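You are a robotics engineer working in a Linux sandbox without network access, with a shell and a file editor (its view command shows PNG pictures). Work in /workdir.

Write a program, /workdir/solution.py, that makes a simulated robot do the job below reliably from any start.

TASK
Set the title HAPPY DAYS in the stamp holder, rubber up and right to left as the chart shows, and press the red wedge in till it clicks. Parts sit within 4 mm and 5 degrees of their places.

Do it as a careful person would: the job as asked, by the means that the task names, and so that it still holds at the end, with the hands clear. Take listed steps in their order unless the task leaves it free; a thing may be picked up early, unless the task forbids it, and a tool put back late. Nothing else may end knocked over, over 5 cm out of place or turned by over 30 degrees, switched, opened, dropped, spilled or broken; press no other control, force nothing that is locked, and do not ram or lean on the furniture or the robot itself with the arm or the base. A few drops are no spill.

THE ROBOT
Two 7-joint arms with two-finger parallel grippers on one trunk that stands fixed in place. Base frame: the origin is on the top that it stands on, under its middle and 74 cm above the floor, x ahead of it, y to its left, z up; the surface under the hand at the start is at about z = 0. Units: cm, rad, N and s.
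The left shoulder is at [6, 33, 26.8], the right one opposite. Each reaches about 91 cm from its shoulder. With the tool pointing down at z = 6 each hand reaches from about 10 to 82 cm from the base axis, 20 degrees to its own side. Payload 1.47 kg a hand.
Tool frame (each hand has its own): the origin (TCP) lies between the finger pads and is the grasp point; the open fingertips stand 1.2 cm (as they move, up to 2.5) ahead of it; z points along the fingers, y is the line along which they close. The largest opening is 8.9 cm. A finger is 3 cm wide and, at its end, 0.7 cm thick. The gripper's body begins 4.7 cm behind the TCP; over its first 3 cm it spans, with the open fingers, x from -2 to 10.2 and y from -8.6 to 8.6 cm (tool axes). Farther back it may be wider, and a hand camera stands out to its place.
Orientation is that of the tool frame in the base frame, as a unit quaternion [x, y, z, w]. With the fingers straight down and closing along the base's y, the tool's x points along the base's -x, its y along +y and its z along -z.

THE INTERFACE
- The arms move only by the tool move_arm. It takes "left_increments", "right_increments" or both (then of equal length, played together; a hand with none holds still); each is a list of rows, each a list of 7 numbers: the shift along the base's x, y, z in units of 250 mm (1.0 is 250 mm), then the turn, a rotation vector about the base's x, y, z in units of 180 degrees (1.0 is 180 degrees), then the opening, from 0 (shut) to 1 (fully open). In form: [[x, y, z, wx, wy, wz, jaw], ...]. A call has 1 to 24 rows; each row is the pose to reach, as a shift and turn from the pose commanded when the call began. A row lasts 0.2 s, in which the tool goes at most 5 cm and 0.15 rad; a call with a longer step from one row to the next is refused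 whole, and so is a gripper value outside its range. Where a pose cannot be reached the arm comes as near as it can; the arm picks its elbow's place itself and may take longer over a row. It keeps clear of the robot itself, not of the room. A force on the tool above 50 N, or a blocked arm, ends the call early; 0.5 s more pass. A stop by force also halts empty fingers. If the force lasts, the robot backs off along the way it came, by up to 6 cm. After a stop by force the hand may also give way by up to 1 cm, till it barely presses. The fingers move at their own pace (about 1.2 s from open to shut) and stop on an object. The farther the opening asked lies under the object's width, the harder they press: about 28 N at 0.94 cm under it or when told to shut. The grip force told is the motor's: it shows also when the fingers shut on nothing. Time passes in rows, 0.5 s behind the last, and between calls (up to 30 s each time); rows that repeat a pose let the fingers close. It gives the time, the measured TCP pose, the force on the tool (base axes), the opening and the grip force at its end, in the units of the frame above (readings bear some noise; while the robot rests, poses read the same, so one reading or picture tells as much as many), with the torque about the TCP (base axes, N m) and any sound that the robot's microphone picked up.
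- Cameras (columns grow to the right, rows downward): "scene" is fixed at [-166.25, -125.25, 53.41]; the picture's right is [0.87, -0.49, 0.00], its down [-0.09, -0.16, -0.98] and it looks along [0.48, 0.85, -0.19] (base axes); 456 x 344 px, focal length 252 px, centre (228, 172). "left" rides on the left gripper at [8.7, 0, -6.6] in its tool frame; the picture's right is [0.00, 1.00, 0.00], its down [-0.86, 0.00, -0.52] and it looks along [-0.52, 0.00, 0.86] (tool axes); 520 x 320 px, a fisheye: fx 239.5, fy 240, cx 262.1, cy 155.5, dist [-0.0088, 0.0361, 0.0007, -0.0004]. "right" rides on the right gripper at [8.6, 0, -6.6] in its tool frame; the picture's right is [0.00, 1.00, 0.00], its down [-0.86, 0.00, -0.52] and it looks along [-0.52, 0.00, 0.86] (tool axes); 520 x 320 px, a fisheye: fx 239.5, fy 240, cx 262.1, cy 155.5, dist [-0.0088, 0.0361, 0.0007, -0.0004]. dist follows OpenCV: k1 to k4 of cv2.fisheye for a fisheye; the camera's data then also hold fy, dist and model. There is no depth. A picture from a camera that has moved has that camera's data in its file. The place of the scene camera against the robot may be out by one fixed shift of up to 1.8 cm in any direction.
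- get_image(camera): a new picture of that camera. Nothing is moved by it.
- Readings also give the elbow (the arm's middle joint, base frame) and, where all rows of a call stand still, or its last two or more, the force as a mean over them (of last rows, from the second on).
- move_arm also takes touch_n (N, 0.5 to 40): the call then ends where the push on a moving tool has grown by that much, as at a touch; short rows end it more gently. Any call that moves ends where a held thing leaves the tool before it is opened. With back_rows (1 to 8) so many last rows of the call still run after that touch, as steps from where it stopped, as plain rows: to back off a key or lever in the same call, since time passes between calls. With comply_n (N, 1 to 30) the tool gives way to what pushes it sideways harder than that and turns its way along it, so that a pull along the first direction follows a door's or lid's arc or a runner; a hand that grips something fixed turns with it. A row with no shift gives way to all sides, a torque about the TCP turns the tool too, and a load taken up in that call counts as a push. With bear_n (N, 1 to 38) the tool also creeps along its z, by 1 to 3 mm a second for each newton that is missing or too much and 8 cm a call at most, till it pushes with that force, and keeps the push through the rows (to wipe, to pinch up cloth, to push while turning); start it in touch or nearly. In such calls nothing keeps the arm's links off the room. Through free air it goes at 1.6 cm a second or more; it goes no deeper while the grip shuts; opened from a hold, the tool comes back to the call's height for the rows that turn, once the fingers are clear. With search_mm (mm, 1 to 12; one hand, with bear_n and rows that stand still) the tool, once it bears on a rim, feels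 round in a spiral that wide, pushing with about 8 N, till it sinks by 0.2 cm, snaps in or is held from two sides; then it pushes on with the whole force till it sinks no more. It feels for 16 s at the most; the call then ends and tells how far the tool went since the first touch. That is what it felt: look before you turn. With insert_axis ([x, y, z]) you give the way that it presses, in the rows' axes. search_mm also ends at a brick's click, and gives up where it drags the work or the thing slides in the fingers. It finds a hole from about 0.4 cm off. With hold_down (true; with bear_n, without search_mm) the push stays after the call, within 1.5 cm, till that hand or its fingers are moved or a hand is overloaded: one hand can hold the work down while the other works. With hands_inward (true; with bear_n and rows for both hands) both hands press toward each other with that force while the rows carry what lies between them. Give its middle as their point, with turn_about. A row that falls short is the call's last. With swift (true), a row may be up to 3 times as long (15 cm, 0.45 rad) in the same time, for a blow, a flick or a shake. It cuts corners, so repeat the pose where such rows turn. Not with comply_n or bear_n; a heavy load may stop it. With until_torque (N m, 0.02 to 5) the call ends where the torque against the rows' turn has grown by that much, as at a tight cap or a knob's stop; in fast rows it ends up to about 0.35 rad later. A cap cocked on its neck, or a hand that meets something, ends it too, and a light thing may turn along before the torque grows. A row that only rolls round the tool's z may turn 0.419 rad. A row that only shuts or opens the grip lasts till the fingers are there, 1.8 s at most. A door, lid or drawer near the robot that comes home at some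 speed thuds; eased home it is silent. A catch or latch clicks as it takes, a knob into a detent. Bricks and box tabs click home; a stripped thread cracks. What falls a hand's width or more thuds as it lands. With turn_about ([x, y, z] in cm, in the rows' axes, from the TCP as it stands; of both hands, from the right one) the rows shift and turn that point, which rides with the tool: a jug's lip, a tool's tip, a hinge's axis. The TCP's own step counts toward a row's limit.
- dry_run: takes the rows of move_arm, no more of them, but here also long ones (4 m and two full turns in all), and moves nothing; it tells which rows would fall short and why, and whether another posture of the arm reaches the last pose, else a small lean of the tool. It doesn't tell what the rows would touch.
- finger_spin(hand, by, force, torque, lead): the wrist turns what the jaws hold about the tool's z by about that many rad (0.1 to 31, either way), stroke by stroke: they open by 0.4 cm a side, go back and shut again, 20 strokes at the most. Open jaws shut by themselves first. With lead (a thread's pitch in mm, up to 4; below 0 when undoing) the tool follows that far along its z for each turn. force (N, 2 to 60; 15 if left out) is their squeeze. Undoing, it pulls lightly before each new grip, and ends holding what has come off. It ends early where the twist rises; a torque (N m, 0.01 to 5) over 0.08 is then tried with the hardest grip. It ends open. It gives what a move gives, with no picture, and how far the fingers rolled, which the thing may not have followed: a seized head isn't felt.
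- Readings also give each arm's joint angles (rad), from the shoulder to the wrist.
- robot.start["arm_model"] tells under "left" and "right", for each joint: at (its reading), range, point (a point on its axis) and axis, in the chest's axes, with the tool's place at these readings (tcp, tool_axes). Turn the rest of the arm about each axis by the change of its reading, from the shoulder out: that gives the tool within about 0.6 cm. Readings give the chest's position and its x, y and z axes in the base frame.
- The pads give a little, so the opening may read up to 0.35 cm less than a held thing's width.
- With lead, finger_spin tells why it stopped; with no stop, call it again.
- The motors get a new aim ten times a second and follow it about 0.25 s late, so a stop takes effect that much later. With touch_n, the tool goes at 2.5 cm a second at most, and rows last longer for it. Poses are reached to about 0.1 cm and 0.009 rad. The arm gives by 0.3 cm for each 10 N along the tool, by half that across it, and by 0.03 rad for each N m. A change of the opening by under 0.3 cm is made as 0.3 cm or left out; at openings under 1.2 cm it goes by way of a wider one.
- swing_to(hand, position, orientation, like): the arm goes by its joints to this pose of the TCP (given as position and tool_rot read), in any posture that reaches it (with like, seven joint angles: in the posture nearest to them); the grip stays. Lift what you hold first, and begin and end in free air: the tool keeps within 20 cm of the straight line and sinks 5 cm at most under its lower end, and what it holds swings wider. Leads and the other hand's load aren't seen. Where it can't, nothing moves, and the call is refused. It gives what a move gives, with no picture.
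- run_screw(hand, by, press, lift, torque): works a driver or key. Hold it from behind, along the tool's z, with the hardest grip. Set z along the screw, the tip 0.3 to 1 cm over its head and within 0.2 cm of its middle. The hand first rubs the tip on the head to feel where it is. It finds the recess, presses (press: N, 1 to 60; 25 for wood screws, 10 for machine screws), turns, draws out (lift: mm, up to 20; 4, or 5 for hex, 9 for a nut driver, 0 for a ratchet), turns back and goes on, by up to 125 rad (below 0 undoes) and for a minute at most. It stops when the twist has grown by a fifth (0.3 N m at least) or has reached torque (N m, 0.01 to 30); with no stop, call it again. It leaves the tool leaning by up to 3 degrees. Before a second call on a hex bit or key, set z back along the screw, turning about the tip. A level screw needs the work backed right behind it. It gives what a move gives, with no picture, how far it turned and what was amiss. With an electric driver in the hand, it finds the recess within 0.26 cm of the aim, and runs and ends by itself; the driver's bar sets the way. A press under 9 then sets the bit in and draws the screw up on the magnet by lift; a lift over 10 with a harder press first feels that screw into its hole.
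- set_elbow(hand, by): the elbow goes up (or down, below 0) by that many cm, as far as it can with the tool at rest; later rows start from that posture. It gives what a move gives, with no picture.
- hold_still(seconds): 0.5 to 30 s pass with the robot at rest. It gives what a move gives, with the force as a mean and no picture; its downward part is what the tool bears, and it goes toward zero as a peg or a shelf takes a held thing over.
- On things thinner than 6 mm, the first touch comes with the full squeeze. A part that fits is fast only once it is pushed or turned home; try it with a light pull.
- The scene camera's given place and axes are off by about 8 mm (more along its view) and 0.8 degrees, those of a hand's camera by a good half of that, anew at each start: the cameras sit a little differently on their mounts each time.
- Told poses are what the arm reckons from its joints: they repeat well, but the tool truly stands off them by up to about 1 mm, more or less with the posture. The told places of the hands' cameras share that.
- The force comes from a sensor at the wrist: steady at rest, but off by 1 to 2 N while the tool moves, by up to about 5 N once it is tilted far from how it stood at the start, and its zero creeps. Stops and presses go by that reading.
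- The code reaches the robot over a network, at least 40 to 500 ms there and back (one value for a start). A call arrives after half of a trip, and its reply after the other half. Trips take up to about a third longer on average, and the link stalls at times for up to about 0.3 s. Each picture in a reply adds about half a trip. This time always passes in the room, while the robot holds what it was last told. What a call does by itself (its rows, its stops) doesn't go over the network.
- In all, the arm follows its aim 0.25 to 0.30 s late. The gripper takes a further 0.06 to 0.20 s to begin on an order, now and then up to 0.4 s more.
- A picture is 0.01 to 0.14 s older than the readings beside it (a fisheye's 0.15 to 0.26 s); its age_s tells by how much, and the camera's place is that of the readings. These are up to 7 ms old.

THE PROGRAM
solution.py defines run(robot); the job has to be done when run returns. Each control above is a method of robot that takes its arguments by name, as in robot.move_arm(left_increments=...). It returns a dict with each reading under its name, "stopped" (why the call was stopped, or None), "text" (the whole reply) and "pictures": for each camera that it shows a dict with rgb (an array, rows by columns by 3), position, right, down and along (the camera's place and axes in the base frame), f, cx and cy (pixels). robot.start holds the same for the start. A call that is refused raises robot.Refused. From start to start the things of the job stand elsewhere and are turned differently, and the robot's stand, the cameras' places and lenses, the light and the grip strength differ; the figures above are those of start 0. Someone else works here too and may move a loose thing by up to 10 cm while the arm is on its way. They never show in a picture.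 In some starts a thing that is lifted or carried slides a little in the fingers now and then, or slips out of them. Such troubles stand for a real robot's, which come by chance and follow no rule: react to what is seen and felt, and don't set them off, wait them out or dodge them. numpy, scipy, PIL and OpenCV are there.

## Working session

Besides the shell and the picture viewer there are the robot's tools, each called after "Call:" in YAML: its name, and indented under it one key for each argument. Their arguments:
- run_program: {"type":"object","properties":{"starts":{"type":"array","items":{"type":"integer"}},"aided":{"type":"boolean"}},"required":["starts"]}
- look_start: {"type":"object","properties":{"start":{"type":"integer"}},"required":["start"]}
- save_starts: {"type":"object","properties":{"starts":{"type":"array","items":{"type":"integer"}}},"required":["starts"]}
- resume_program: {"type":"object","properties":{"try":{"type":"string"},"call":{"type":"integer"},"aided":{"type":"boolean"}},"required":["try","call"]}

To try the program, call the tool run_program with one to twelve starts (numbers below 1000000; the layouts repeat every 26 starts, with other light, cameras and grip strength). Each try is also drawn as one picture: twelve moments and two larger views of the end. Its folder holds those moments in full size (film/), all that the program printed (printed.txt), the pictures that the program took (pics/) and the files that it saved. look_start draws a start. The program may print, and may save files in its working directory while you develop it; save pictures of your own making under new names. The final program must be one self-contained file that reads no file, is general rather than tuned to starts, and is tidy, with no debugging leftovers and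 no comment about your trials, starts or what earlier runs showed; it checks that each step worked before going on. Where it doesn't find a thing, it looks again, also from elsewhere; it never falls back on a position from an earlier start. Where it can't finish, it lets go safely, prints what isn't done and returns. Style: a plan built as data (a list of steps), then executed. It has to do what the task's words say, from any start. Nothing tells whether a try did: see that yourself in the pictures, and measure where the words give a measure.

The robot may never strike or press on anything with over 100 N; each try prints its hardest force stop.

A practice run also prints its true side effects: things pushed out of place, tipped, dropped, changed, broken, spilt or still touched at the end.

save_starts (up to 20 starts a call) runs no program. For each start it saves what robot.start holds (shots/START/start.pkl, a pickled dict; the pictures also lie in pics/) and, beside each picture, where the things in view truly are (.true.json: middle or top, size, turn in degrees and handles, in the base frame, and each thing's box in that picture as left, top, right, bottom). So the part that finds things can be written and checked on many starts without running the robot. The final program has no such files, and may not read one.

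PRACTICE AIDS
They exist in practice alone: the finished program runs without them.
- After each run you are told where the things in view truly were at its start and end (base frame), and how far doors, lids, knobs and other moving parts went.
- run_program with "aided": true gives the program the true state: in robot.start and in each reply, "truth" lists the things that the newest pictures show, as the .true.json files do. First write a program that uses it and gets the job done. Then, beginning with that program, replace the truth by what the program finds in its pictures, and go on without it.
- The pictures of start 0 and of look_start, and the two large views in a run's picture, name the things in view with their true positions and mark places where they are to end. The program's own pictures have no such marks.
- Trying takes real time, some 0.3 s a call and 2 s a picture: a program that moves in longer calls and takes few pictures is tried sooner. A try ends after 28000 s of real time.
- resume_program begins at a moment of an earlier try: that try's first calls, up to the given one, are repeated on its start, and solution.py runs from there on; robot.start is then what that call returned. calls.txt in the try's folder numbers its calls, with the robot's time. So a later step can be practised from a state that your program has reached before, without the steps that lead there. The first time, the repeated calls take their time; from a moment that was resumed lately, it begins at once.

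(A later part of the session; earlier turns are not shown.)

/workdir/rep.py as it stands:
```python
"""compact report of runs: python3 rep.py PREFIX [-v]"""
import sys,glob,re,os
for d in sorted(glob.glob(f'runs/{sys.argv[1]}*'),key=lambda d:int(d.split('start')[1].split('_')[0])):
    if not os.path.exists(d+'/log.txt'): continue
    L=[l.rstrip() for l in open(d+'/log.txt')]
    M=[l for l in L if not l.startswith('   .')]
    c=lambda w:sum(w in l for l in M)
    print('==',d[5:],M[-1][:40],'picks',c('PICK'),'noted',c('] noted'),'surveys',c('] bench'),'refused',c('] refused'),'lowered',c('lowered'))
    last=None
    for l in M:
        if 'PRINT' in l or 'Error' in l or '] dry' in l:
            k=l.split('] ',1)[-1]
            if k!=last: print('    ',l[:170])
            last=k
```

Call:
run_program:
  starts: [4,5,7,9,10,13,17,0]
  aided: true

```text
start 4: the program ran to its end; ended at 587 s after 335 calls; force stops 0; side effects: none; picture: runs/016_start4/film.png
truly, at the start (base frame, cm): letter h stamp middle [32.5, 24.5, 3.0], turned -86.0 degrees; letter a stamp middle [23.5, -12.6, 3.0], turned 22.0 degrees; letter p stamp middle [22.8, 14.0, 3.0], turned -62.0 degrees; letter p stamp middle [32.5, -18.5, 3.0], turned -83.0 degrees; letter y stamp middle [17.2, -29.1, 0.9], turned 115.0 degrees; star stamp middle [44.9, 22.0, 3.0], turned 42.0 degrees; letter d stamp middle [35.1, -13.5, 3.0], turned -69.0 degrees; letter a stamp middle [28.2, 25.4, 3.0], turned 30.0 degrees; letter y stamp middle [35.2, 32.5, 3.0], turned 48.0 degrees; letter s stamp middle [19.0, -20.4, 1.6], turned -28.0 degrees; red wedge middle [46.1, 28.0, 3.0], turned -152.0 degrees; stamp chart middle [48.5, 3.0, 7.8], turned -90.0 degrees; letter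 r stamp middle [39.5, -16.0, 3.0], turned -96.0 degrees; wedge stand middle [40.0, 29.5, 2.3], turned -90.0 degrees; green project board middle [37.0, 3.0, 1.2], turned -90.0 degrees; stamp holder middle [30.5, 3.0, 2.7], turned -90.0 degrees
truly, at the end (base frame, cm): letter h stamp middle [30.5, -5.9, 4.2], turned -90.0 degrees; letter a stamp middle [30.5, 6.7, 4.2], turned -90.0 degrees; letter p stamp middle [30.5, -0.5, 4.2], turned -90.0 degrees; letter p stamp middle [30.5, -2.3, 4.2], turned -90.0 degrees; letter y stamp middle [30.4, 8.5, 4.2], turned -90.0 degrees; star stamp middle [30.5, 3.1, 4.2], turned -90.0 degrees; letter d stamp middle [30.5, 4.9, 4.2], turned -90.0 degrees; letter a stamp middle [30.6, -4.1, 4.2], turned -90.0 degrees; letter y stamp middle [30.5, 1.3, 4.2], turned -90.0 degrees; letter s stamp middle [30.5, 10.3, 4.2], turned -90.0 degrees; red wedge middle [30.5, 12.1, 4.2], turned 89.0 degrees; stamp holder middle [30.5, 3.0, 2.7], turned -90.0 degrees; green project board middle [37.0, 3.0, 1.2], turned -90.0 degrees; letter r stamp middle [39.5, -16.0, 3.0], turned -96.0 degrees; stamp chart middle [48.5, 3.0, 7.8], turned -90.0 degrees; letter b stamp middle [32.5, 19.0, 3.0], turned -86.0 degrees

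start 5: the program ran to its end; ended at 826 s after 550 calls; force stops 0; side effects: none; picture: runs/016_start5/film.png
truly, at the start (base frame, cm): letter h stamp middle [32.5, 24.5, 3.0], turned -86.0 degrees; letter a stamp middle [28.4, -15.8, 3.0], turned 58.0 degrees; letter p stamp middle [25.7, 12.0, 3.0], turned 73.0 degrees; letter p stamp middle [32.5, -18.5, 3.0], turned -83.0 degrees; letter y stamp middle [16.8, -24.5, 1.6], turned 147.0 degrees; star stamp middle [42.5, 24.3, 3.0], turned -32.0 degrees; letter d stamp middle [32.3, -11.2, 3.0], turned 164.0 degrees; letter a stamp middle [16.5, 28.6, 0.9], turned -2.0 degrees; letter y stamp middle [32.5, 30.0, 3.0], turned -83.0 degrees; letter s stamp middle [22.6, -19.8, 3.0], turned -176.0 degrees; red wedge middle [34.2, 38.2, 3.0], turned 47.0 degrees; stamp chart middle [48.5, 3.0, 7.8], turned -90.0 degrees; letter r stamp middle [39.5, -16.0, 3.0], turned -96.0 degrees; stamp holder middle [30.5, 3.0, 2.7], turned -90.0 degrees; green project board middle [37.0, 3.0, 1.2], turned -90.0 degrees; letter o stamp middle [32.5, -24.0, 3.0], turned -83.0 degrees
truly, at the end (base frame, cm): letter h stamp middle [30.5, -5.9, 4.2], turned -90.0 degrees; letter a stamp middle [30.5, -4.1, 4.2], turned -90.0 degrees; letter p stamp middle [30.5, -0.5, 4.2], turned -90.0 degrees; letter p stamp middle [30.5, -2.3, 4.2], turned -90.0 degrees; letter y stamp middle [16.8, -24.5, 1.6], turned 147.0 degrees; star stamp middle [30.5, 3.1, 4.2], turned -90.0 degrees; letter d stamp middle [30.5, 4.9, 4.2], turned -90.0 degrees; letter a stamp middle [16.5, 28.6, 0.9], turned -2.0 degrees; letter y stamp middle [30.5, 1.3, 4.2], turned -90.0 degrees; letter s stamp middle [22.6, -19.8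, 3.0], turned -176.0 degrees; red wedge middle [34.2, 38.2, 3.0], turned 47.0 degrees; letter v stamp middle [25.5, 30.0, 3.0], turned -90.0 degrees; letter b stamp middle [32.5, 19.0, 3.0], turned -86.0 degrees; wedge stand middle [40.0, 29.5, 2.3], turned -90.0 degrees; red twine middle [26.2, 51.2, 0.5]; stamp holder middle [30.5, 3.0, 2.7], turned -90.0 degrees
[276s] Y: it is no longer where it was seen
[444s] A: no clear way for the arm
[484s] A: no clear way for the arm
[501s] A: the arm was stopped on its way
[518s] A: the arm was stopped on its way
[534s] A: the arm was stopped on its way
[550s] A: the arm was stopped on its way
[565s] A: the arm was stopped on its way
[581s] A: the arm was stopped on its way
[597s] A: the arm was stopped on its way
[613s] A: the arm was stopped on its way
[629s] A: the arm was stopped on its way
[645s] A: the arm was stopped on its way
[661s] A: the arm was stopped on its way
[677s] A: the arm was stopped on its way
[693s] A: the arm was stopped on its way
[709s] A: the arm was stopped on its way
[725s] A: the arm was stopped on its way
[741s] A: the arm was stopped on its way
[757s] A: the arm was stopped on its way
[773s] A: the arm was stopped on its way
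[788s] A: the arm was stopped on its way
[805s] A: the arm was stopped on its way
[821s] A: the arm was stopped on its way
[822s] Stopped: A could not be set. Not done: set A as number 8; set Y as number 9; set S as number 10; check the title; put the wedge in behind the title; press the wedge in till it clicks; check the locked row

start 7: the program ran to its end; ended at 853 s after 412 calls; force stops 0; side effects: none; picture: runs/016_start7/film.png
truly, at the start (base frame, cm): letter h stamp middle [34.1, 13.0, 3.0], turned -6.0 degrees; letter a stamp middle [24.0, -22.0, 3.0], turned 29.0 degrees; letter p stamp middle [15.8, 10.7, 0.9], turned 59.0 degrees; letter p stamp middle [32.5, -28.5, 3.0], turned -83.0 degrees; letter y stamp middle [23.7, -35.7, 3.0], turned 164.0 degrees; star stamp middle [39.9, 10.2, 3.0], turned 15.0 degrees; letter d stamp middle [36.9, -21.0, 3.0], turned 31.0 degrees; letter a stamp middle [20.8, 16.3, 3.0], turned -45.0 degrees; letter y stamp middle [33.7, 24.4, 3.0], turned -43.0 degrees; letter s stamp middle [17.9, -31.9, 1.2], turned 100.0 degrees; red wedge middle [43.7, 25.8, 3.0], turned -50.0 degrees; stamp chart middle [48.5, -7.0, 7.8], turned -90.0 degrees; letter b stamp middle [32.5, 9.0, 3.0], turned -86.0 degrees; stamp holder middle [30.5, -7.0, 2.7], turned -90.0 degrees; wedge stand middle [40.0, 19.5, 2.3], turned -90.0 degrees; letter r stamp middle [39.5, -26.0, 3.0], turned -96.0 degrees
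truly, at the end (base frame, cm): letter h stamp middle [30.4, -15.9, 4.2], turned -90.0 degrees; letter a stamp middle [30.4, -14.1, 4.2], turned -90.0 degrees; letter p stamp middle [30.4, -10.5, 4.2], turned -90.0 degrees; letter p stamp middle [30.4, -12.3, 4.2], turned -90.0 degrees; letter y stamp middle [30.4, -8.7, 4.2], turned -90.0 degrees; star stamp middle [30.4, -6.9, 4.2], turned -90.0 degrees; letter d stamp middle [30.4, -5.1, 4.2], turned -90.0 degrees; letter a stamp middle [30.5, -3.3, 4.2], turned -90.0 degrees; letter y stamp middle [30.5, -1.5, 4.2], turned -90.0 degrees; letter s stamp middle [30.4, 0.3, 4.2], turned -90.0 degrees; red wedge middle [30.5, 2.1, 4.2], turned 90.0 degrees; stamp holder middle [30.5, -7.0, 2.7], turned -90.0 degrees; green project board middle [37.0, -7.0, 1.2], turned -90.0 degrees; letter r stamp middle [39.5, -26.0, 3.0], turned -96.0 degrees; stamp chart middle [48.5, -7.0, 7.8], turned -90.0 degrees; letter b stamp middle [32.5, 9.0, 3.0], turned -86.0 degrees
truly, parts that move: door lever turns from 0 (shut) to 40 (open) degrees: -0 at the start, -0 to -0 on the way, -0 at the end
[398s] Y: it is no longer where it was seen

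start 9: the program ran to its end; ended at 684 s after 406 calls; force stops 0; side effects: none; picture: runs/016_start9/film.png
truly, at the start (base frame, cm): letter h stamp middle [32.5, 24.5, 3.0], turned -86.0 degrees; letter a stamp middle [17.3, -18.7, 1.2], turned 109.0 degrees; letter p stamp middle [22.3, 16.4, 3.0], turned -126.0 degrees; letter p stamp middle [32.5, -18.5, 3.0], turned -83.0 degrees; letter y stamp middle [19.3, -29.7, 1.6], turned -178.0 degrees; star stamp middle [36.7, 15.7, 3.0], turned -118.0 degrees; letter d stamp middle [34.7, -12.6, 3.0], turned 179.0 degrees; letter a stamp middle [28.6, 23.3, 3.0], turned -177.0 degrees; letter y stamp middle [33.3, 34.7, 3.0], turned -146.0 degrees; letter s stamp middle [23.2, -21.4, 3.0], turned -166.0 degrees; red wedge middle [36.6, 27.0, 3.0], turned -36.0 degrees; wedge stand middle [40.0, 29.5, 2.3], turned -90.0 degrees; stamp chart middle [48.5, 3.0, 7.8], turned -90.0 degrees; letter v stamp middle [25.5, 30.0, 3.0], turned -90.0 degrees; letter b stamp middle [32.5, 19.0, 3.0], turned -86.0 degrees; letter r stamp middle [39.5, -16.0, 3.0], turned -96.0 degrees
truly, at the end (base frame, cm): letter h stamp middle [30.4, -5.9, 4.2], turned -90.0 degrees; letter a stamp middle [30.5, 6.7, 4.2], turned -90.0 degrees; letter p stamp middle [30.5, -0.5, 4.2], turned -90.0 degrees; letter p stamp middle [30.4, -2.3, 4.2], turned -90.0 degrees; letter y stamp middle [30.5, 8.5, 4.2], turned -90.0 degrees; star stamp middle [30.4, 3.1, 4.2], turned -90.0 degrees; letter d stamp middle [30.4, 4.9, 4.2], turned -90.0 degrees; letter a stamp middle [30.5, -4.1, 4.2], turned -90.0 degrees; letter y stamp middle [30.4, 1.3, 4.2], turned -90.0 degrees; letter s stamp middle [30.5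, 10.3, 4.2], turned -90.0 degrees; red wedge middle [30.5, 12.1, 4.2], turned 90.0 degrees; stamp holder middle [30.5, 2.9, 2.7], turned -90.0 degrees; green project board middle [37.0, 3.0, 1.2], turned -90.0 degrees; letter r stamp middle [39.5, -16.0, 3.0], turned -96.0 degrees; stamp chart middle [48.5, 3.0, 7.8], turned -90.0 degrees; letter b stamp middle [32.5, 19.0, 3.0], turned -86.0 degrees
[144s] H: something is in the way on the free place

start 10: the program ran to its end; ended at 722 s after 405 calls; force stops 0; side effects: none; picture: runs/016_start10/film.png
truly, at the start (base frame, cm): letter h stamp middle [27.5, 19.5, 3.0], turned -86.0 degrees; letter a stamp middle [12.7, -13.8, 1.6], turned -140.0 degrees; letter p stamp middle [17.3, 13.5, 3.0], turned 149.0 degrees; letter p stamp middle [27.5, -23.5, 3.0], turned -83.0 degrees; letter y stamp middle [20.6, -35.0, 3.0], turned 110.0 degrees; star stamp middle [38.7, 17.6, 3.0], turned -14.0 degrees; letter d stamp middle [28.4, -19.6, 3.0], turned 71.0 degrees; letter a stamp middle [23.3, 19.1, 3.0], turned 12.0 degrees; letter y stamp middle [27.6, 27.7, 3.0], turned 158.0 degrees; letter s stamp middle [11.5, -22.2, 0.9], turned 60.0 degrees; red wedge middle [34.0, 28.4, 3.0], turned 38.0 degrees; wedge stand middle [35.0, 24.5, 2.3], turned -90.0 degrees; letter b stamp middle [27.5, 14.0, 3.0], turned -86.0 degrees; stamp chart middle [43.5, -2.0, 7.8], turned -90.0 degrees; letter v stamp middle [20.5, 25.0, 3.0], turned -90.0 degrees; letter r stamp middle [34.5, -21.0, 3.0], turned -96.0 degrees
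truly, at the end (base frame, cm): letter h stamp middle [25.4, -10.9, 4.2], turned -90.0 degrees; letter a stamp middle [25.5, 1.7, 4.2], turned -90.0 degrees; letter p stamp middle [25.5, -5.5, 4.2], turned -90.0 degrees; letter p stamp middle [25.5, -7.3, 4.2], turned -90.0 degrees; letter y stamp middle [25.5, 3.5, 4.2], turned -90.0 degrees; star stamp middle [25.5, -1.9, 4.2], turned -90.0 degrees; letter d stamp middle [25.5, -0.1, 4.2], turned -90.0 degrees; letter a stamp middle [25.4, -9.1, 4.2], turned -90.0 degrees; letter y stamp middle [25.5, -3.7, 4.2], turned -90.0 degrees; letter s stamp middle [25.4, 5.3, 4.2], turned -90.0 degrees; red wedge middle [25.5, 7.1, 4.2], turned -90.0 degrees; stamp holder middle [25.5, -2.1, 2.7], turned -90.0 degrees; green project board middle [32.0, -2.0, 1.2], turned -90.0 degrees; letter r stamp middle [34.5, -21.0, 3.0], turned -96.0 degrees; stamp chart middle [43.5, -2.0, 7.8], turned -90.0 degrees; letter b stamp middle [27.5, 14.0, 3.0], turned -86.0 degrees
[391s] Y: no clear way for the arm

start 13: the program ran to its end; ended at 735 s after 416 calls; force stops 0; side effects: none; picture: runs/016_start13/film.png
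truly, at the start (base frame, cm): letter h stamp middle [32.5, 19.5, 3.0], turned -86.0 degrees; letter a stamp middle [17.4, -18.3, 1.6], turned -165.0 degrees; letter p stamp middle [23.4, 18.0, 3.0], turned 92.0 degrees; letter p stamp middle [32.8, -21.6, 3.0], turned -66.0 degrees; letter y stamp middle [17.0, -25.8, 0.9], turned -85.0 degrees; star stamp middle [38.6, 11.9, 3.0], turned 30.0 degrees; letter d stamp middle [32.5, -18.0, 3.0], turned -96.0 degrees; letter a stamp middle [18.6, 20.6, 1.6], turned -146.0 degrees; letter y stamp middle [32.5, 25.0, 3.0], turned -83.0 degrees; letter s stamp middle [23.4, -19.8, 3.0], turned -49.0 degrees; red wedge middle [35.8, 31.2, 3.0], turned -35.0 degrees; wedge stand middle [40.0, 24.5, 2.3], turned -90.0 degrees; stamp chart middle [48.5, -2.0, 7.8], turned -90.0 degrees; letter v stamp middle [25.5, 25.0, 3.0], turned -90.0 degrees; letter b stamp middle [32.5, 14.0, 3.0], turned -86.0 degrees; red twine middle [26.2, 46.2, 0.5]
truly, at the end (base frame, cm): letter h stamp middle [30.5, -10.9, 4.2], turned -90.0 degrees; letter a stamp middle [30.5, -9.1, 4.2], turned -90.0 degrees; letter p stamp middle [30.5, -7.3, 4.2], turned -90.0 degrees; letter p stamp middle [30.6, -5.5, 4.2], turned -90.0 degrees; letter y stamp middle [30.5, 3.5, 4.2], turned -90.0 degrees; star stamp middle [30.5, -1.9, 4.2], turned -90.0 degrees; letter d stamp middle [30.6, -0.1, 4.2], turned -90.0 degrees; letter a stamp middle [30.5, 1.7, 4.2], turned -90.0 degrees; letter y stamp middle [30.5, -3.7, 4.2], turned -90.0 degrees; letter s stamp middle [30.6, 5.3, 4.2], turned -90.0 degrees; red wedge middle [30.5, 7.1, 4.2], turned 90.0 degrees; stamp holder middle [30.5, -2.0, 2.7], turned -90.0 degrees; green project board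 middle [37.0, -2.0, 1.2], turned -90.0 degrees; letter r stamp middle [39.5, -21.0, 3.0], turned -96.0 degrees; stamp chart middle [48.5, -2.0, 7.8], turned -90.0 degrees; letter b stamp middle [32.5, 14.0, 3.0], turned -86.0 degrees
[453s] Y: the arm was stopped on its way

start 17: the program ran to its end; ended at 603 s after 297 calls; force stops 0; side effects: none; picture: runs/016_start17/film.png
truly, at the start (base frame, cm): letter h stamp middle [27.5, 19.5, 3.0], turned -86.0 degrees; letter a stamp middle [12.6, -11.0, 1.6], turned -137.0 degrees; letter p stamp middle [18.8, 4.6, 3.0], turned 168.0 degrees; letter p stamp middle [27.5, -23.5, 3.0], turned -83.0 degrees; letter y stamp middle [20.3, -32.2, 3.0], turned -118.0 degrees; star stamp middle [33.2, 9.3, 3.0], turned -55.0 degrees; letter d stamp middle [29.7, -16.2, 3.0], turned 60.0 degrees; letter a stamp middle [13.0, 16.7, 1.6], turned 105.0 degrees; letter y stamp middle [28.7, 25.2, 3.0], turned 90.0 degrees; letter s stamp middle [15.8, -22.9, 3.0], turned -5.0 degrees; red wedge middle [33.7, 19.8, 2.0], turned 108.0 degrees; stamp chart middle [43.5, -2.0, 7.8], turned -90.0 degrees; wedge stand middle [35.0, 24.5, 2.3], turned -90.0 degrees; letter r stamp middle [34.5, -21.0, 3.0], turned -96.0 degrees; letter b stamp middle [27.5, 14.0, 3.0], turned -86.0 degrees; letter v stamp middle [20.5, 25.0, 3.0], turned -90.0 degrees
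truly, at the end (base frame, cm): letter h stamp middle [25.6, -10.9, 4.2], turned -90.0 degrees; letter a stamp middle [25.5, -9.1, 4.2], turned -90.0 degrees; letter p stamp middle [25.5, -5.5, 4.2], turned -90.0 degrees; letter p stamp middle [25.5, -7.3, 4.2], turned -90.0 degrees; letter y stamp middle [25.5, 3.5, 4.2], turned -90.0 degrees; star stamp middle [25.5, -1.9, 4.2], turned -90.0 degrees; letter d stamp middle [25.5, -0.1, 4.2], turned -90.0 degrees; letter a stamp middle [25.5, 1.7, 4.2], turned -90.0 degrees; letter y stamp middle [25.5, -3.7, 4.2], turned -90.0 degrees; letter s stamp middle [25.5, 5.3, 4.2], turned -90.0 degrees; red wedge middle [25.5, 7.1, 4.2], turned -89.0 degrees; stamp holder middle [25.5, -2.0, 2.7], turned -90.0 degrees; green project board middle [32.0, -2.0, 1.2], turned -90.0 degrees; letter r stamp middle [34.5, -21.0, 3.0], turned -96.0 degrees; stamp chart middle [43.5, -2.0, 7.8], turned -90.0 degrees; letter b stamp middle [27.5, 14.0, 3.0], turned -86.0 degrees

start 0: the program ran to its end; ended at 624 s after 356 calls; force stops 0; side effects: none; picture: runs/016_start0/film.png
truly, at the start (base frame, cm): letter h stamp middle [32.5, 9.5, 3.0], turned -86.0 degrees; letter a stamp middle [20.8, -24.0, 3.0], turned 82.0 degrees; letter p stamp middle [21.4, -3.2, 3.0], turned -83.0 degrees; letter p stamp middle [32.5, -33.5, 3.0], turned -83.0 degrees; letter y stamp middle [22.1, -43.2, 3.0], turned 146.0 degrees; star stamp middle [36.5, -1.6, 3.0], turned 5.0 degrees; letter d stamp middle [33.1, -26.8, 3.0], turned -110.0 degrees; letter a stamp middle [28.8, 9.1, 3.0], turned 171.0 degrees; letter y stamp middle [33.4, 17.2, 3.0], turned -172.0 degrees; letter s stamp middle [17.8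, -37.2, 1.6], turned -110.0 degrees; red wedge middle [40.0, 14.5, 3.4], turned -90.0 degrees; wedge stand middle [40.0, 14.5, 2.3], turned -90.0 degrees; letter b stamp middle [32.5, 4.0, 3.0], turned -86.0 degrees; stamp chart middle [48.5, -12.0, 7.8], turned -90.0 degrees; green project board middle [37.0, -12.0, 1.2], turned -90.0 degrees; letter v stamp middle [25.5, 15.0, 3.0], turned -90.0 degrees
truly, at the end (base frame, cm): letter h stamp middle [30.5, -20.9, 4.2], turned -90.0 degrees; letter a stamp middle [30.5, -8.3, 4.2], turned -90.0 degrees; letter p stamp middle [30.5, -15.5, 4.2], turned -90.0 degrees; letter p stamp middle [30.5, -17.3, 4.2], turned -90.0 degrees; letter y stamp middle [30.5, -6.5, 4.2], turned -90.0 degrees; star stamp middle [30.5, -11.9, 4.2], turned -90.0 degrees; letter d stamp middle [30.5, -10.1, 4.2], turned -90.0 degrees; letter a stamp middle [30.5, -19.1, 4.2], turned -90.0 degrees; letter y stamp middle [30.5, -13.7, 4.2], turned -90.0 degrees; letter s stamp middle [30.5, -4.7, 4.2], turned -90.0 degrees; red wedge middle [30.5, -2.9, 4.2], turned 90.0 degrees; stamp holder middle [30.5, -12.0, 2.7], turned -90.0 degrees; green project board middle [37.0, -12.0, 1.2], turned -90.0 degrees; letter r stamp middle [39.5, -31.0, 3.0], turned -96.0 degrees; stamp chart middle [48.5, -12.0, 7.8], turned -90.0 degrees; letter b stamp middle [32.5, 4.0, 3.0], turned -86.0 degrees
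```

```bash
cd /workdir && python3 rep.py 016 | cut -c1-220 | head -120; wc -l src/*.py
```

```text
== 016_start0 [624s #73] END cpu 37 picks 14 noted 5 surveys 2 refused 0 lowered 12
== 016_start4 [587s #69] END cpu 29 picks 15 noted 7 surveys 1 refused 0 lowered 11
== 016_start5 [826s #45] END cpu 59 picks 32 noted 4 surveys 1 refused 65 lowered 7
     [276s #33] PRINT Y: it is no longer where it was seen
     [444s #45] PRINT A: no clear way for the arm
     [501s #45] PRINT A: the arm was stopped on its way
     [822s #45] PRINT Stopped: A could not be set. Not done: set A as number 8; set Y as number 9; set S as number 10; check the title; put the wedge in behind the title; pres
== 016_start7 [853s #78] END cpu 31 picks 16 noted 9 surveys 1 refused 0 lowered 11
     [398s #41] PRINT Y: it is no longer where it was seen
== 016_start9 [684s #79] END cpu 34 picks 15 noted 10 surveys 1 refused 0 lowered 12
     [144s #23] PRINT H: something is in the way on the free place
== 016_start10 [722s #72] END cpu 32 picks 16 noted 7 surveys 1 refused 9 lowered 13
     [391s #38] PRINT Y: no clear way for the arm
== 016_start13 [734s #78] END cpu 36 picks 16 noted 9 surveys 1 refused 0 lowered 12
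     [453s #49] PRINT Y: the arm was stopped on its way
== 016_start17 [603s #57] END cpu 19 picks 12 noted 3 surveys 1 refused 0 lowered 12
   170 src/a_geo.py
     1 src/armmodel.py
    58 src/b_kin.py
    34 src/c_glyphs.py
   100 src/c_shapes.py
   306 src/d_view.py
   353 src/e_scene.py
   239 src/f_plan.py
   130 src/g_rig.py
   396 src/h_job.py
    57 src/mech.py
    52 src/mech2.py
    44 src/xlib.py
    62 src/xlib2.py
    27 src/z_dev.py
  2029 total
```

```bash
cd /workdir && cat src/g_rig.py
```

```text
# --------------------------------------------------------------- the robot

LONGEST_SWING = (1.2, 1.0, 1.2, 1.2, 1.5, 1.5, 7.0)


class Setback(Exception):
    """Something didn't go as planned; the step is taken up again."""


class Unfinished(Exception):
    """A step can't be done."""


def raised(t, height):
    return shifted(t, max(0.0, height - t[2, 3]) * UP)


class Rig:
    """The robot's controls; one hand works while the other is parked."""

    def __init__(self, robot):
        self.robot, self.reading, self.sounds = robot, robot.start, []
        chest = pose(robot.start["chest position"], np.array(robot.start["chest axes"]).T)
        self.arms = {hand: Arm(robot.start["arm_model"][hand], chest) for hand in HANDS}
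        self.bench = Bench(self.arms)
        self.jaw = {hand: min(1.0, self.width(hand) / OPEN) for hand in HANDS}
        self.mounts, self.active, self.load = {}, None, None

    def tool(self, hand=None):
        hand = hand or self.active
        return pose(self.reading[f"{hand}_position"], Rotation.from_quat(self.reading[f"{hand}_tool_rot"]).as_matrix())

    def width(self, hand=None):
        return self.reading[f"{hand or self.active}_width"]

    def take(self, reply):
        self.reading = {**self.reading, **reply}
        self.sounds += [str(reply["heard"])] if reply.get("heard") else []
        trace(self, reply)  #DEV
        return reply["stopped"]

    def rows(self, target, step):
        here = self.tool()
        shift, spin = target[:3, 3] - here[:3, 3], angle_of(target[:3, :3] @ here[:3, :3].T)
        count = int(np.clip(np.ceil(max(np.linalg.norm(shift) / step, np.linalg.norm(spin) / 0.12)), 1, 23))
        return [[float(v) for v in (*(shift * k / count / 25), *(spin * k / count / np.pi), self.jaw[self.active])]
                for k in [*range(1, count + 1), count]]

    def glide(self, target, step=2.5, **guards):
        """Go straight to a pose by steps of so many cm; gives why the move was stopped, if it was."""
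        return self.take(self.robot.move_arm(**{f"{self.active}_increments": self.rows(target, step)}, **guards))

    def rise(self, cm):
        return self.glide(shifted(self.tool(), cm * UP), 1.5)

    def force(self, down=0.0):
        """The force on the tool at rest, after going down by so many cm."""
        rows = 3 * [[0, 0, -down / 25, 0, 0, 0, self.jaw[self.active]]]
        self.take(self.robot.move_arm(**{f"{self.active}_increments": rows}))
        return np.array(self.reading[f"{self.active}_contact_force"])

    def in_reach(self, target):
        reply = self.robot.dry_run(**{f"{self.active}_increments": self.rows(target, 5.0)})
        if "fall short" in reply["text"]: log("dry", reply["text"][:400])  #DEV
        return "fall short" not in reply["text"]

    def set_jaws(self, opening):
        self.jaw[self.active] = min(1.0, opening / OPEN)
        self.take(self.robot.move_arm(**{f"{self.active}_increments": [[0, 0, 0, 0, 0, 0, self.jaw[self.active]]]}))

    def look(self):
        reply = self.robot.get_image(camera=self.active)
        view = View(reply["pictures"][self.active], self.active, self.tool(), self.width(), self.mounts.get(self.active))
        keep(self, view, reply)  #DEV
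        if self.bench.fixtures:
            view.screens = fixture_solids(self.bench.fixtures)[:1]
        return view

    def use(self, hand):
        """Make a hand the working one, with the other swung away from the bench."""
        if hand != self.active:
            idle = self.active = OTHER[hand]
            away = turn("z", PARKED[idle]) @ (42, 0, 0)
            self.travel(pose(self.arms[idle].shoulder + away, tool_rot(PARKED[idle] + 180)))
            self.active = hand

    def travel(self, target):
        """Swing to a pose by the lowest way that is clear of everything known."""
        for height, roundabout in itertools.product((0, 13, 17, 21, 26, 32), (False, True)):
            way = self.way_to(target, height, roundabout)
            if way is None:
                continue
            try:
                stopped = self.tool()[2, 3] < height - 0.2 and self.glide(raised(self.tool(), height))
                for t, q in way:
                    stopped = stopped or self.take(self.robot.swing_to(
                        hand=self.active, position=t[:3, 3].tolist(), like=q.tolist(),
                        orientation=Rotation.from_matrix(t[:3, :3]).as_quat().tolist()))
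            except self.robot.Refused:
                log("refused", height, roundabout, sys.exc_info()[1], t[:3, 3], round(heading(t[:3, 1]) - 90), q, self.robot.dry_run(**{f"{self.active}_increments": self.rows(t, 5.0)})["text"][:300])  #DEV
                continue
            if not stopped and np.linalg.norm(self.tool()[:3, 3] - target[:3, 3]) > 0.3:
                stopped = self.glide(target)
            if stopped or np.linalg.norm(self.tool()[:3, 3] - target[:3, 3]) > 0.5:
                raise Setback("the arm was stopped on its way")
            return
        self.bench.barred.append((self.active, target))
        raise Setback("no clear way for the arm")

    def way_to(self, target, height, roundabout):
        """Stops (pose, joint angles) of a clear way at a height, straight or through the open; or None."""
        hand, arm, bench = self.active, self.arms[self.active], self.bench
        start, end = raised(self.tool(), height), raised(target, height)
        postures = [arm.solve(start, self.reading[f"{hand}_joint angles"]), bench.posture(hand, end)]
        if any(q is None for q in postures):
            return None
        if roundabout:
            postures[1:1] = [bench.in_the_open(hand, q) for q in postures]
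        solids = bench.solids() + [bench.shoulder[OTHER[hand]]]
        load = () if self.load is None else apply(self.load.pose, skin(-self.load.size / 2, self.load.size / 2, 0.9))
        room = partial(bench.room, opening=self.width(), solids=solids, load=load)
        least, way = min(0.9, room(start) - 0.15, room(end) - 0.15), []
        for a, b in zip(postures, postures[1:]):
            if any(room(arm.forward(q)[0]) < least for q in np.linspace(a, b, 40)):
                return None
            legs = int(np.ceil(np.abs((b - a) / LONGEST_SWING).max() + 1e-6))
            way += list(np.linspace(a, b, legs + 1)[1:])
        return [(arm.forward(q)[0], q) for q in way[:-1]] + [(end, way[-1])]
```

```bash
cd /workdir && cat src/h_job.py
```

```text
# ----------------------------------------------------------------- the job

# Where the left hand looks for an overview (x, y, distance, yaw, pitch); the right hand mirrors it.
OVERVIEWS = (
    ((31, 33, 31, -50, 20), (29, 14, 29, -90, 5), (26, 24, 31, 180, 10),
     (29, 38, 29, 85, 5), (31, 24, 31, 15, 20), (28, 4, 30, 0, 25)),
    ((40, 32, 31, -70, 5), (22, 6, 30, -130, 0), (18, 22, 31, 150, 0),
     (32, 46, 31, 60, 10), (38, 18, 31, -20, 15), (24, 2, 30, 170, 15)),
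)
TRIES = 24


class Job:
    """The steps of the plan; each one checks its outcome and goes on until that is right."""

    def __init__(self, robot):
        self.rig = Rig(robot)
        self.bench = self.rig.bench
        self.overviews = itertools.cycle(OVERVIEWS)
        self.felt_off = dict.fromkeys(HANDS, 0.0)  # how far beside its seen place each hand has felt the channel

    # -- looking

    def survey(self):
        """Look over the whole bench, and again from elsewhere if something is missing."""
        views = []
        for _ in OVERVIEWS:
            views += self.overview(next(self.overviews))
            if self.read_bench(views):
                return
        if self.bench.fixtures is None:
            raise Unfinished("the board with the holder was not found")

    def overview(self, looks):
        rig, views = self.rig, []
        for hand in sorted(HANDS, key=lambda hand: hand != rig.active):
            rig.use(hand)
            rig.set_jaws(OPEN)
            side = 1 if hand == "left" else -1
            for x, y, distance, yaw, pitch in looks:
                with contextlib.suppress(Setback):
                    rig.travel(view_pose((x, side * y, 2), distance, side * yaw, pitch))
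                    views.append(rig.look())
        return views

    def read_bench(self, views):
        """Find everything in the views; tells whether all that is still needed was found."""
        rig, bench = self.rig, self.bench
        if bench.fixtures is None:
            rig.mounts = fit_mounts(views) or {}
            for view in views:
                view.remount(rig.mounts.get(view.hand))
            bench.fixtures = find_fixtures(views) if rig.mounts else None
            if bench.fixtures is None:
                return False
        for view in views:
            view.screens = fixture_solids(bench.fixtures)[:1]
        area = Plan((2, -64), (60, 64), 0.2)
        bench.parts = self.loose(find_wedge(views, bench.fixtures, area) + upright_stamps(views, bench.fixtures))
        missing = Counter(ROW[len(bench.row):]) - Counter(part.name for part in bench.parts)
        fallen = fallen_stamps(views, bench.fixtures, bench.parts + bench.row, area) if missing else []
        bench.parts += fallen
        log("bench", [(p.name, p.at.round(1).tolist(), int(p.sure)) for p in bench.parts], bench.fixtures["holder"][:2, 3], missing)  #DEV
        return "wedge" not in missing and len(fallen) >= sum(missing.values())

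    def loose(self, parts):
        return thinned([(0, part) for part in parts], self.bench.row)

    def views_of(self, point, distance, yaws):
        views = []
        for yaw in yaws:
            found = self.bench.viewpoint(point, distance, yaw, self.rig.active)
            if found and all(np.linalg.norm(found[1] - view.tool) > 2 for view in views):
                with contextlib.suppress(Setback):
                    self.rig.use(found[0])
                    self.rig.travel(found[1])
                    if self.rig.width() < OPEN - 1:
                        self.rig.set_jaws(OPEN)
                    views.append(self.rig.look())
        return views

    def inspect(self, part):
        """Look closely at a part from the sides that show its way round, and note what stands there."""
        bench = self.bench
        toward = heading(part.pose[:3, int(part.name == "wedge")] if abs(part.pose[2, 2]) > 0.7 else part.pose[:3, 2])
        sides = (0, 180) if part.upright and part.name in OUTLINES else (0, 90, 180)
        views = self.views_of(part.at, 20, [toward + side for side in sides])
        if len(views) < 2:
            views += self.views_of(part.at, 24, [toward - 90, toward + 90])
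        if len(views) >= 2:
            bench.parts.remove(part)
            self.note(views, part.at, 4.0)
        part.checked = True

    def note(self, views, centre, reach):
        """Bring the known parts around a point up to date from views of it."""
        bench, area = self.bench, Plan(centre - reach, centre + reach, 0.2)
        seen = [part for part in upright_stamps(views, bench.fixtures) if apart(part.at, centre) < reach + 9]
        seen = self.loose(find_wedge(views, bench.fixtures, area) + seen)
        if all(apart(part.at, centre) > 1.2 for part in seen):
            seen += fallen_stamps(views, bench.fixtures, seen + bench.row, area)
        for part in seen:
            part.checked = part.checked or apart(part.at, centre) < 1.2
        log("noted", [(p.name, p.at.round(2).tolist(), round(heading(p.pose[:3, 0])), round(p.pose[2, 2], 2), int(p.sure), int(p.checked)) for p in seen if apart(p.at, centre) < reach + 1], LAST.pop('read', ''), LAST.pop('wedge', ''))  #DEV
        bench.merge(seen)

    def look_around(self, point):
        """Search near where a part was last known."""
        self.note(self.views_of((*point[:2], 2), 28, (-70, 180, 70)), point, 13.0)

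    # -- setting a part

    def fill_row(self, count):
        """Set parts till the row holds so many."""
        row = self.bench.row
        for _ in range(TRIES * (count - len(row))):
            name = ROW[len(row)]
            try:
                self.advance(name)
            except Setback as trouble:
                print(f"{name}: {trouble}")
                self.recover()
            if len(row) == count:
                return
        if len(row) < count:
            raise Unfinished(f"{ROW[len(row)]} could not be set")

    def advance(self, name):
        """Do the next useful thing for a part: find it, inspect it, free it, stand it up or set it."""
        bench, active = self.bench, self.rig.active
        wanted = [part for part in bench.parts if part.name == name]
        unread = [part for part in bench.parts if part.name == "?" and name != "wedge"]
        parts = bench.in_the_way() or wanted or unread
        if not parts:
            return self.survey()
        for move in (bench.to_row(part, active) for part in parts if part.checked and part.name == name):
            if move:
                return self.put_in_row(move)
        parts.sort(key=lambda part: not part.upright)
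        to_come = (*ROW[len(bench.row):], "?")
        crowding = [other for other in bench.parts if other not in parts and other.name in to_come and apart(other.at, parts[0].at) < 9]
        for part in parts + crowding:
            if not part.checked:
                return self.inspect(part)
            move = bench.to_spot(part, active)
            if move:
                return self.put_aside(move)
        return self.survey()

    def pick_up(self, move):
        """Check from just above that the part is still there, then grip and lift it."""
        rig, bench, part = self.rig, self.bench, move.part
        log("PICK", part.name, move.hand, part.at.round(2), "w", move.width, "open", round(move.opening, 1), "pitch", round(np.degrees(np.arcsin(move.pick[2, 0]))), "goal", move.goal[:3, 3].round(1))  #DEV
        rig.use(move.hand)
        if abs(rig.width() - move.opening) > 0.2:
            rig.set_jaws(move.opening)
        rig.travel(shifted(move.pick, HOVER * UP))
        view = rig.look()
        t = confirmed(view, part)
        bench.parts.remove(part)
        bench.merge([other for other in self.loose(upright_stamps([view], bench.fixtures))
                     if apart(other.at, part.at) < 12 and (t is None or apart(other.at, part.at) > 1.5)])
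        if t is None:
            self.look_around(part.at)
            raise Setback("it is no longer where it was seen")
        log("hover", (t[:3, 3] - part.at).round(2), round(np.degrees(angle_of(t[:3, :3] @ part.pose[:3, :3].T)[2]), 1), versus(part.name, t))  #DEV
        move.pick, part.pose = t @ inv(part.pose) @ move.pick, t
        bench.parts.append(part)
        if bench.room(move.pick, move.opening, bench.solids(part)) < -0.08:
            raise Setback("there is no room for the fingers")
        if not rig.in_reach(move.pick) or rig.glide(move.pick, 0.5, touch_n=4):
            bench.barred.append((move.hand, move.pick))
            part.checked = False
            raise Setback("the fingers did not get down beside it")
        rig.set_jaws(0)
        if abs(rig.width() - move.width) > 0.4:
            part.checked = False
            rig.set_jaws(move.opening)
            raise Setback("the grip missed")
        bench.parts.remove(part)
        rig.load = Part(part.name, inv(move.pick) @ part.pose, part.sure)
        rig.rise(max(HOVER, MAT_Z + STAMP[2] + 1.0 - part.corners[:, 2].min()))
        self.check_grip(move)

    def check_grip(self, move):
        if abs(self.rig.width() - move.width) > 0.6:
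            raise Setback("it slipped out of the fingers")

    def held(self):
        return Part(self.rig.load.name, self.rig.tool() @ self.rig.load.pose, self.rig.load.sure)

    def measure_load(self):
        """See how the held part sits in the fingers now."""
        part = self.held()
        t, fit = held_pose(self.rig.look(), part)
        log("held", (t[:3, 3] - part.at).round(2), round(np.degrees(angle_of(t[:3, :3] @ part.pose[:3, :3].T) @ self.rig.tool()[:3, 1]), 1), round(fit, 2), versus(part.name, part.pose))  #DEV
        moved = np.linalg.norm(t[:3, 3] - part.at) > 0.2 or np.linalg.norm(angle_of(t[:3, :3] @ part.pose[:3, :3].T)) > 0.09
        if moved and fit > 0.85:
            self.rig.load.pose = inv(self.rig.tool()) @ t

    def let_go(self, opening):
        """Open the fingers and rise; gives the part as it was left."""
        part, self.rig.load = self.held(), None
        self.rig.set_jaws(opening)
        self.rig.rise(HOVER + 0.5)
        return part

    def put_aside(self, move):
        self.pick_up(move)
        self.set_down(move)

    def set_down(self, move):
        """Lower the held part onto its free place till it touches."""
        rig = self.rig
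        rig.travel(shifted(move.place, HOVER * UP))
        self.check_grip(move)
        if rig.load.name != "?":
            self.measure_load()
        place = move.goal @ inv(rig.load.pose)
        if not (self.bench.fits(place, move.opening, self.bench.solids()) and self.bench.workable(move.hand, place)):
            place = move.place
        rig.glide(shifted(place, -0.3 * UP), 0.3, touch_n=3)
        self.check_grip(move)
        if rig.tool()[2, 3] - place[2, 3] > 1.1:
            self.bench.parts.append(Part("?", move.goal, False))
            raise Setback("something is in the way on the free place")
        part = self.let_go(move.width + 1.4)
        part.pose = move.goal
        self.bench.parts.append(part)

    def put_in_row(self, move):
        """Lower a part into the channel, slide a stamp home, let go and see that it stands in its place."""
        rig, bench = self.rig, self.bench
        slot = slot_pose(bench.fixtures["holder"], len(bench.row))
        self.pick_up(move)
        rig.travel(shifted(move.place, (STAMP[2] + 1.6) * UP))
        self.lower_in(move)
        if move.part.name != "wedge":
            self.slide_home(move, slot)
        part = self.let_go(move.width + 1.4)
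        t = confirmed(rig.look(), Part(part.name, slot))
        log("after", t is not None and apply(inv(slot), t[:3, 3]).round(2), versus(part.name, slot))  #DEV
        if t is None or not in_place(t, slot):
            bench.parts.append(part)
            raise Setback("it doesn't stand in its place")
        bench.row.append(Part(part.name, slot))

    def lower_in(self, move):
        """Go down between the rails by touch; where the part lands on something, try again a little aside."""
        rig = self.rig
        for along, across in ((0, 0), (0, -0.15), (0, 0.15), (-0.2, 0), (0.12, 0), (0, -0.3), (0, 0.3)):
            self.check_grip(move)
            self.measure_load()
            place = move.goal @ pose((along, self.felt_off[move.hand] + across, 0)) @ inv(rig.load.pose)
            if self.bench.room(place, move.opening, self.bench.solids()) < -0.1:
                raise Setback("it has slid too far in the fingers")
            above = raised(place, rig.tool()[2, 3])
            rig.glide(above)
            if self.feel_down(place, move.goal[:3, 1]):
                self.felt_off[move.hand] = float(np.clip(apply(inv(move.goal), self.held().at)[1], -0.4, 0.4))
                return self.check_grip(move)
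            rig.glide(above, 1.5)
        raise Setback("it doesn't go in between the rails")

    def feel_down(self, place, across):
        """Lower the tool, giving way to a rail's edge that pushes it aside; tells whether it got down."""
        rig = self.rig
        free = rig.force()
        for _ in range(4):
            rig.glide(shifted(place, -0.4 * UP), 0.25, touch_n=5)
            short = rig.tool()[2, 3] - place[2, 3]
            push = (rig.force(0.15 * (short > 0.7)) - free) @ across
            log("lowered", round(short, 2), "push", round(push, 1), "at", round(rig.tool()[0, 3], 2))  #DEV
            if short < 0.7:
                rig.glide(shifted(rig.tool(), 0.1 * UP + np.clip(0.02 * push, -0.1, 0.1) * across))
                return True
            if abs(push) < 0.7:
                break
            place = shifted(place, 0.1 * np.sign(push) * across)
            rig.glide(shifted(place, (short + 0.2) * UP))
        return False

    def slide_home(self, move, slot):
        rig, along = self.rig, slot[:3, 0]
        for force in (3, 4, 6):
            to_go = (slot[:3, 3] - self.held().at) @ along
            if to_go > 0.04 * force:
                rig.glide(shifted(rig.tool(), (to_go + 0.6) * along), 0.08, touch_n=force)
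        self.check_grip(move)

    def recover(self):
        """After a setback: get clear, and put down or look for what was being carried."""
        rig, bench = self.rig, self.bench
        lost = self.held() if rig.load and rig.width() < 0.8 else None
        if lost:
            rig.load = None
        if rig.tool()[2, 3] < 11.5:
            rig.glide(raised(rig.tool(), 12), 1.5)
        if lost:
            self.look_around(lost.at)
        for _ in range(3):
            if rig.load:
                part = self.held()
                move = Move(rig.active, part, rig.tool(), rig.width(), rig.width() + 1.2)
                if rig.width() < 0.8:
                    rig.load = None
                elif bench.aim(move, bench.spots(part, squared(part.pose[:3, :3]))):
                    with contextlib.suppress(Setback):
                        self.set_down(move)
        if rig.load:
            raise Unfinished("no place was found to put the held part down")

    # -- finishing

    def misplaced(self):
        """The parts of the row that several looks don't show in their places."""
        unseen = list(self.bench.row)
        for distance, yaw in ((20, 0), (20, 0), (18, 25), (22, -25)):
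            if unseen:
                for view in self.views_of(np.mean([part.at for part in unseen[:6]], 0), distance, [yaw]):
                    seen = [(part, confirmed(view, part)) for part in unseen]
                    log("row", [(part.name, t is not None and apply(inv(part.pose), t[:3, 3]).round(2).tolist()[:2]) for part, t in seen])  #DEV
                    unseen = [part for part, t in seen if t is None or not in_place(t, part.pose)]
        return unseen

    def check_title(self):
        """See that every stamp stands in its place, and set them again from the first that doesn't."""
        row = self.bench.row
        for _ in range(3):
            wrong = self.misplaced()
            if not wrong:
                return
            del row[row.index(wrong[0]):]
            self.look_around(self.bench.fixtures["holder"][:3, 3])
            self.fill_row(len(TITLE))
        raise Unfinished("the title was not seen to stand right")

    def check_locked(self):
        wrong = self.misplaced()
        if wrong:
            raise Unfinished("not seen in place: " + " ".join(part.name for part in wrong))

    def press_wedge(self):
        """Press on the wedge with shut fingers, a little harder each time, till it clicks."""
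        rig, bench, wedge = self.rig, self.bench, self.bench.row[-1]
        touches = [wedge.pose @ pose((-0.25, 0, WEDGE[2] / 2 + tip_ahead(0)), tool_rot(yaw)) for yaw in (90, -90)]
        for hand, touch in itertools.product(sorted(HANDS, key=lambda hand: hand != rig.active), touches):
            if bench.fits(shifted(touch, 0.6 * UP), 0, bench.solids()) and bench.workable(hand, touch):
                rig.use(hand)
                rig.travel(shifted(touch, HOVER * UP))
                rig.set_jaws(0)
                rig.glide(shifted(touch, -0.5 * UP), 0.25, touch_n=3)
                for force in (14, 18, 23):
                    rig.sounds.clear()
                    rig.glide(shifted(touch, -1.3 * UP), 0.07, touch_n=force)
                    seated = rig.tool()[2, 3] - touch[2, 3] < 0.3
                    clicked = any(word in sound for sound in rig.sounds for word in ("snap", "click"))
                    rig.rise(HOVER if clicked and seated else 0.4)
                    if clicked and seated:
                        return
                rig.rise(HOVER)
        raise Unfinished("the wedge was not heard to click")

    def withdraw(self):
        """Leave the working hand open, empty and well above the bench."""
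        rig = self.rig
        if rig.load:
            rig.glide(shifted(rig.tool(), -self.held().corners[:, 2].min() * UP), 0.5, touch_n=3)
            self.let_go(rig.width() + 1.4)
        rig.glide(raised(rig.tool(), 24))
        rig.set_jaws(OPEN)


# Each step: what it achieves, the method that does it, and that method's arguments.
PLAN = [
    ("find the holder and the parts", Job.survey, ()),
    *[(f"set {letter} as number {number}", Job.fill_row, (number,)) for number, letter in enumerate(TITLE, 1)],
    ("check the title", Job.check_title, ()),
    ("put the wedge in behind the title", Job.fill_row, (len(ROW),)),
    ("press the wedge in till it clicks", Job.press_wedge, ()),
    ("check the locked row", Job.check_locked, ()),
]


def run(robot):
    job = Job(robot)
    for number, (_, step, arguments) in enumerate(PLAN):
        log("STEP", _)  #DEV
        try:
            step(job, *arguments)
        except (Unfinished, Setback, robot.Refused) as trouble:
            print(f"Stopped: {trouble}. Not done: " + "; ".join(aim for aim, _, _ in PLAN[number:]))
            break
    job.withdraw()
```

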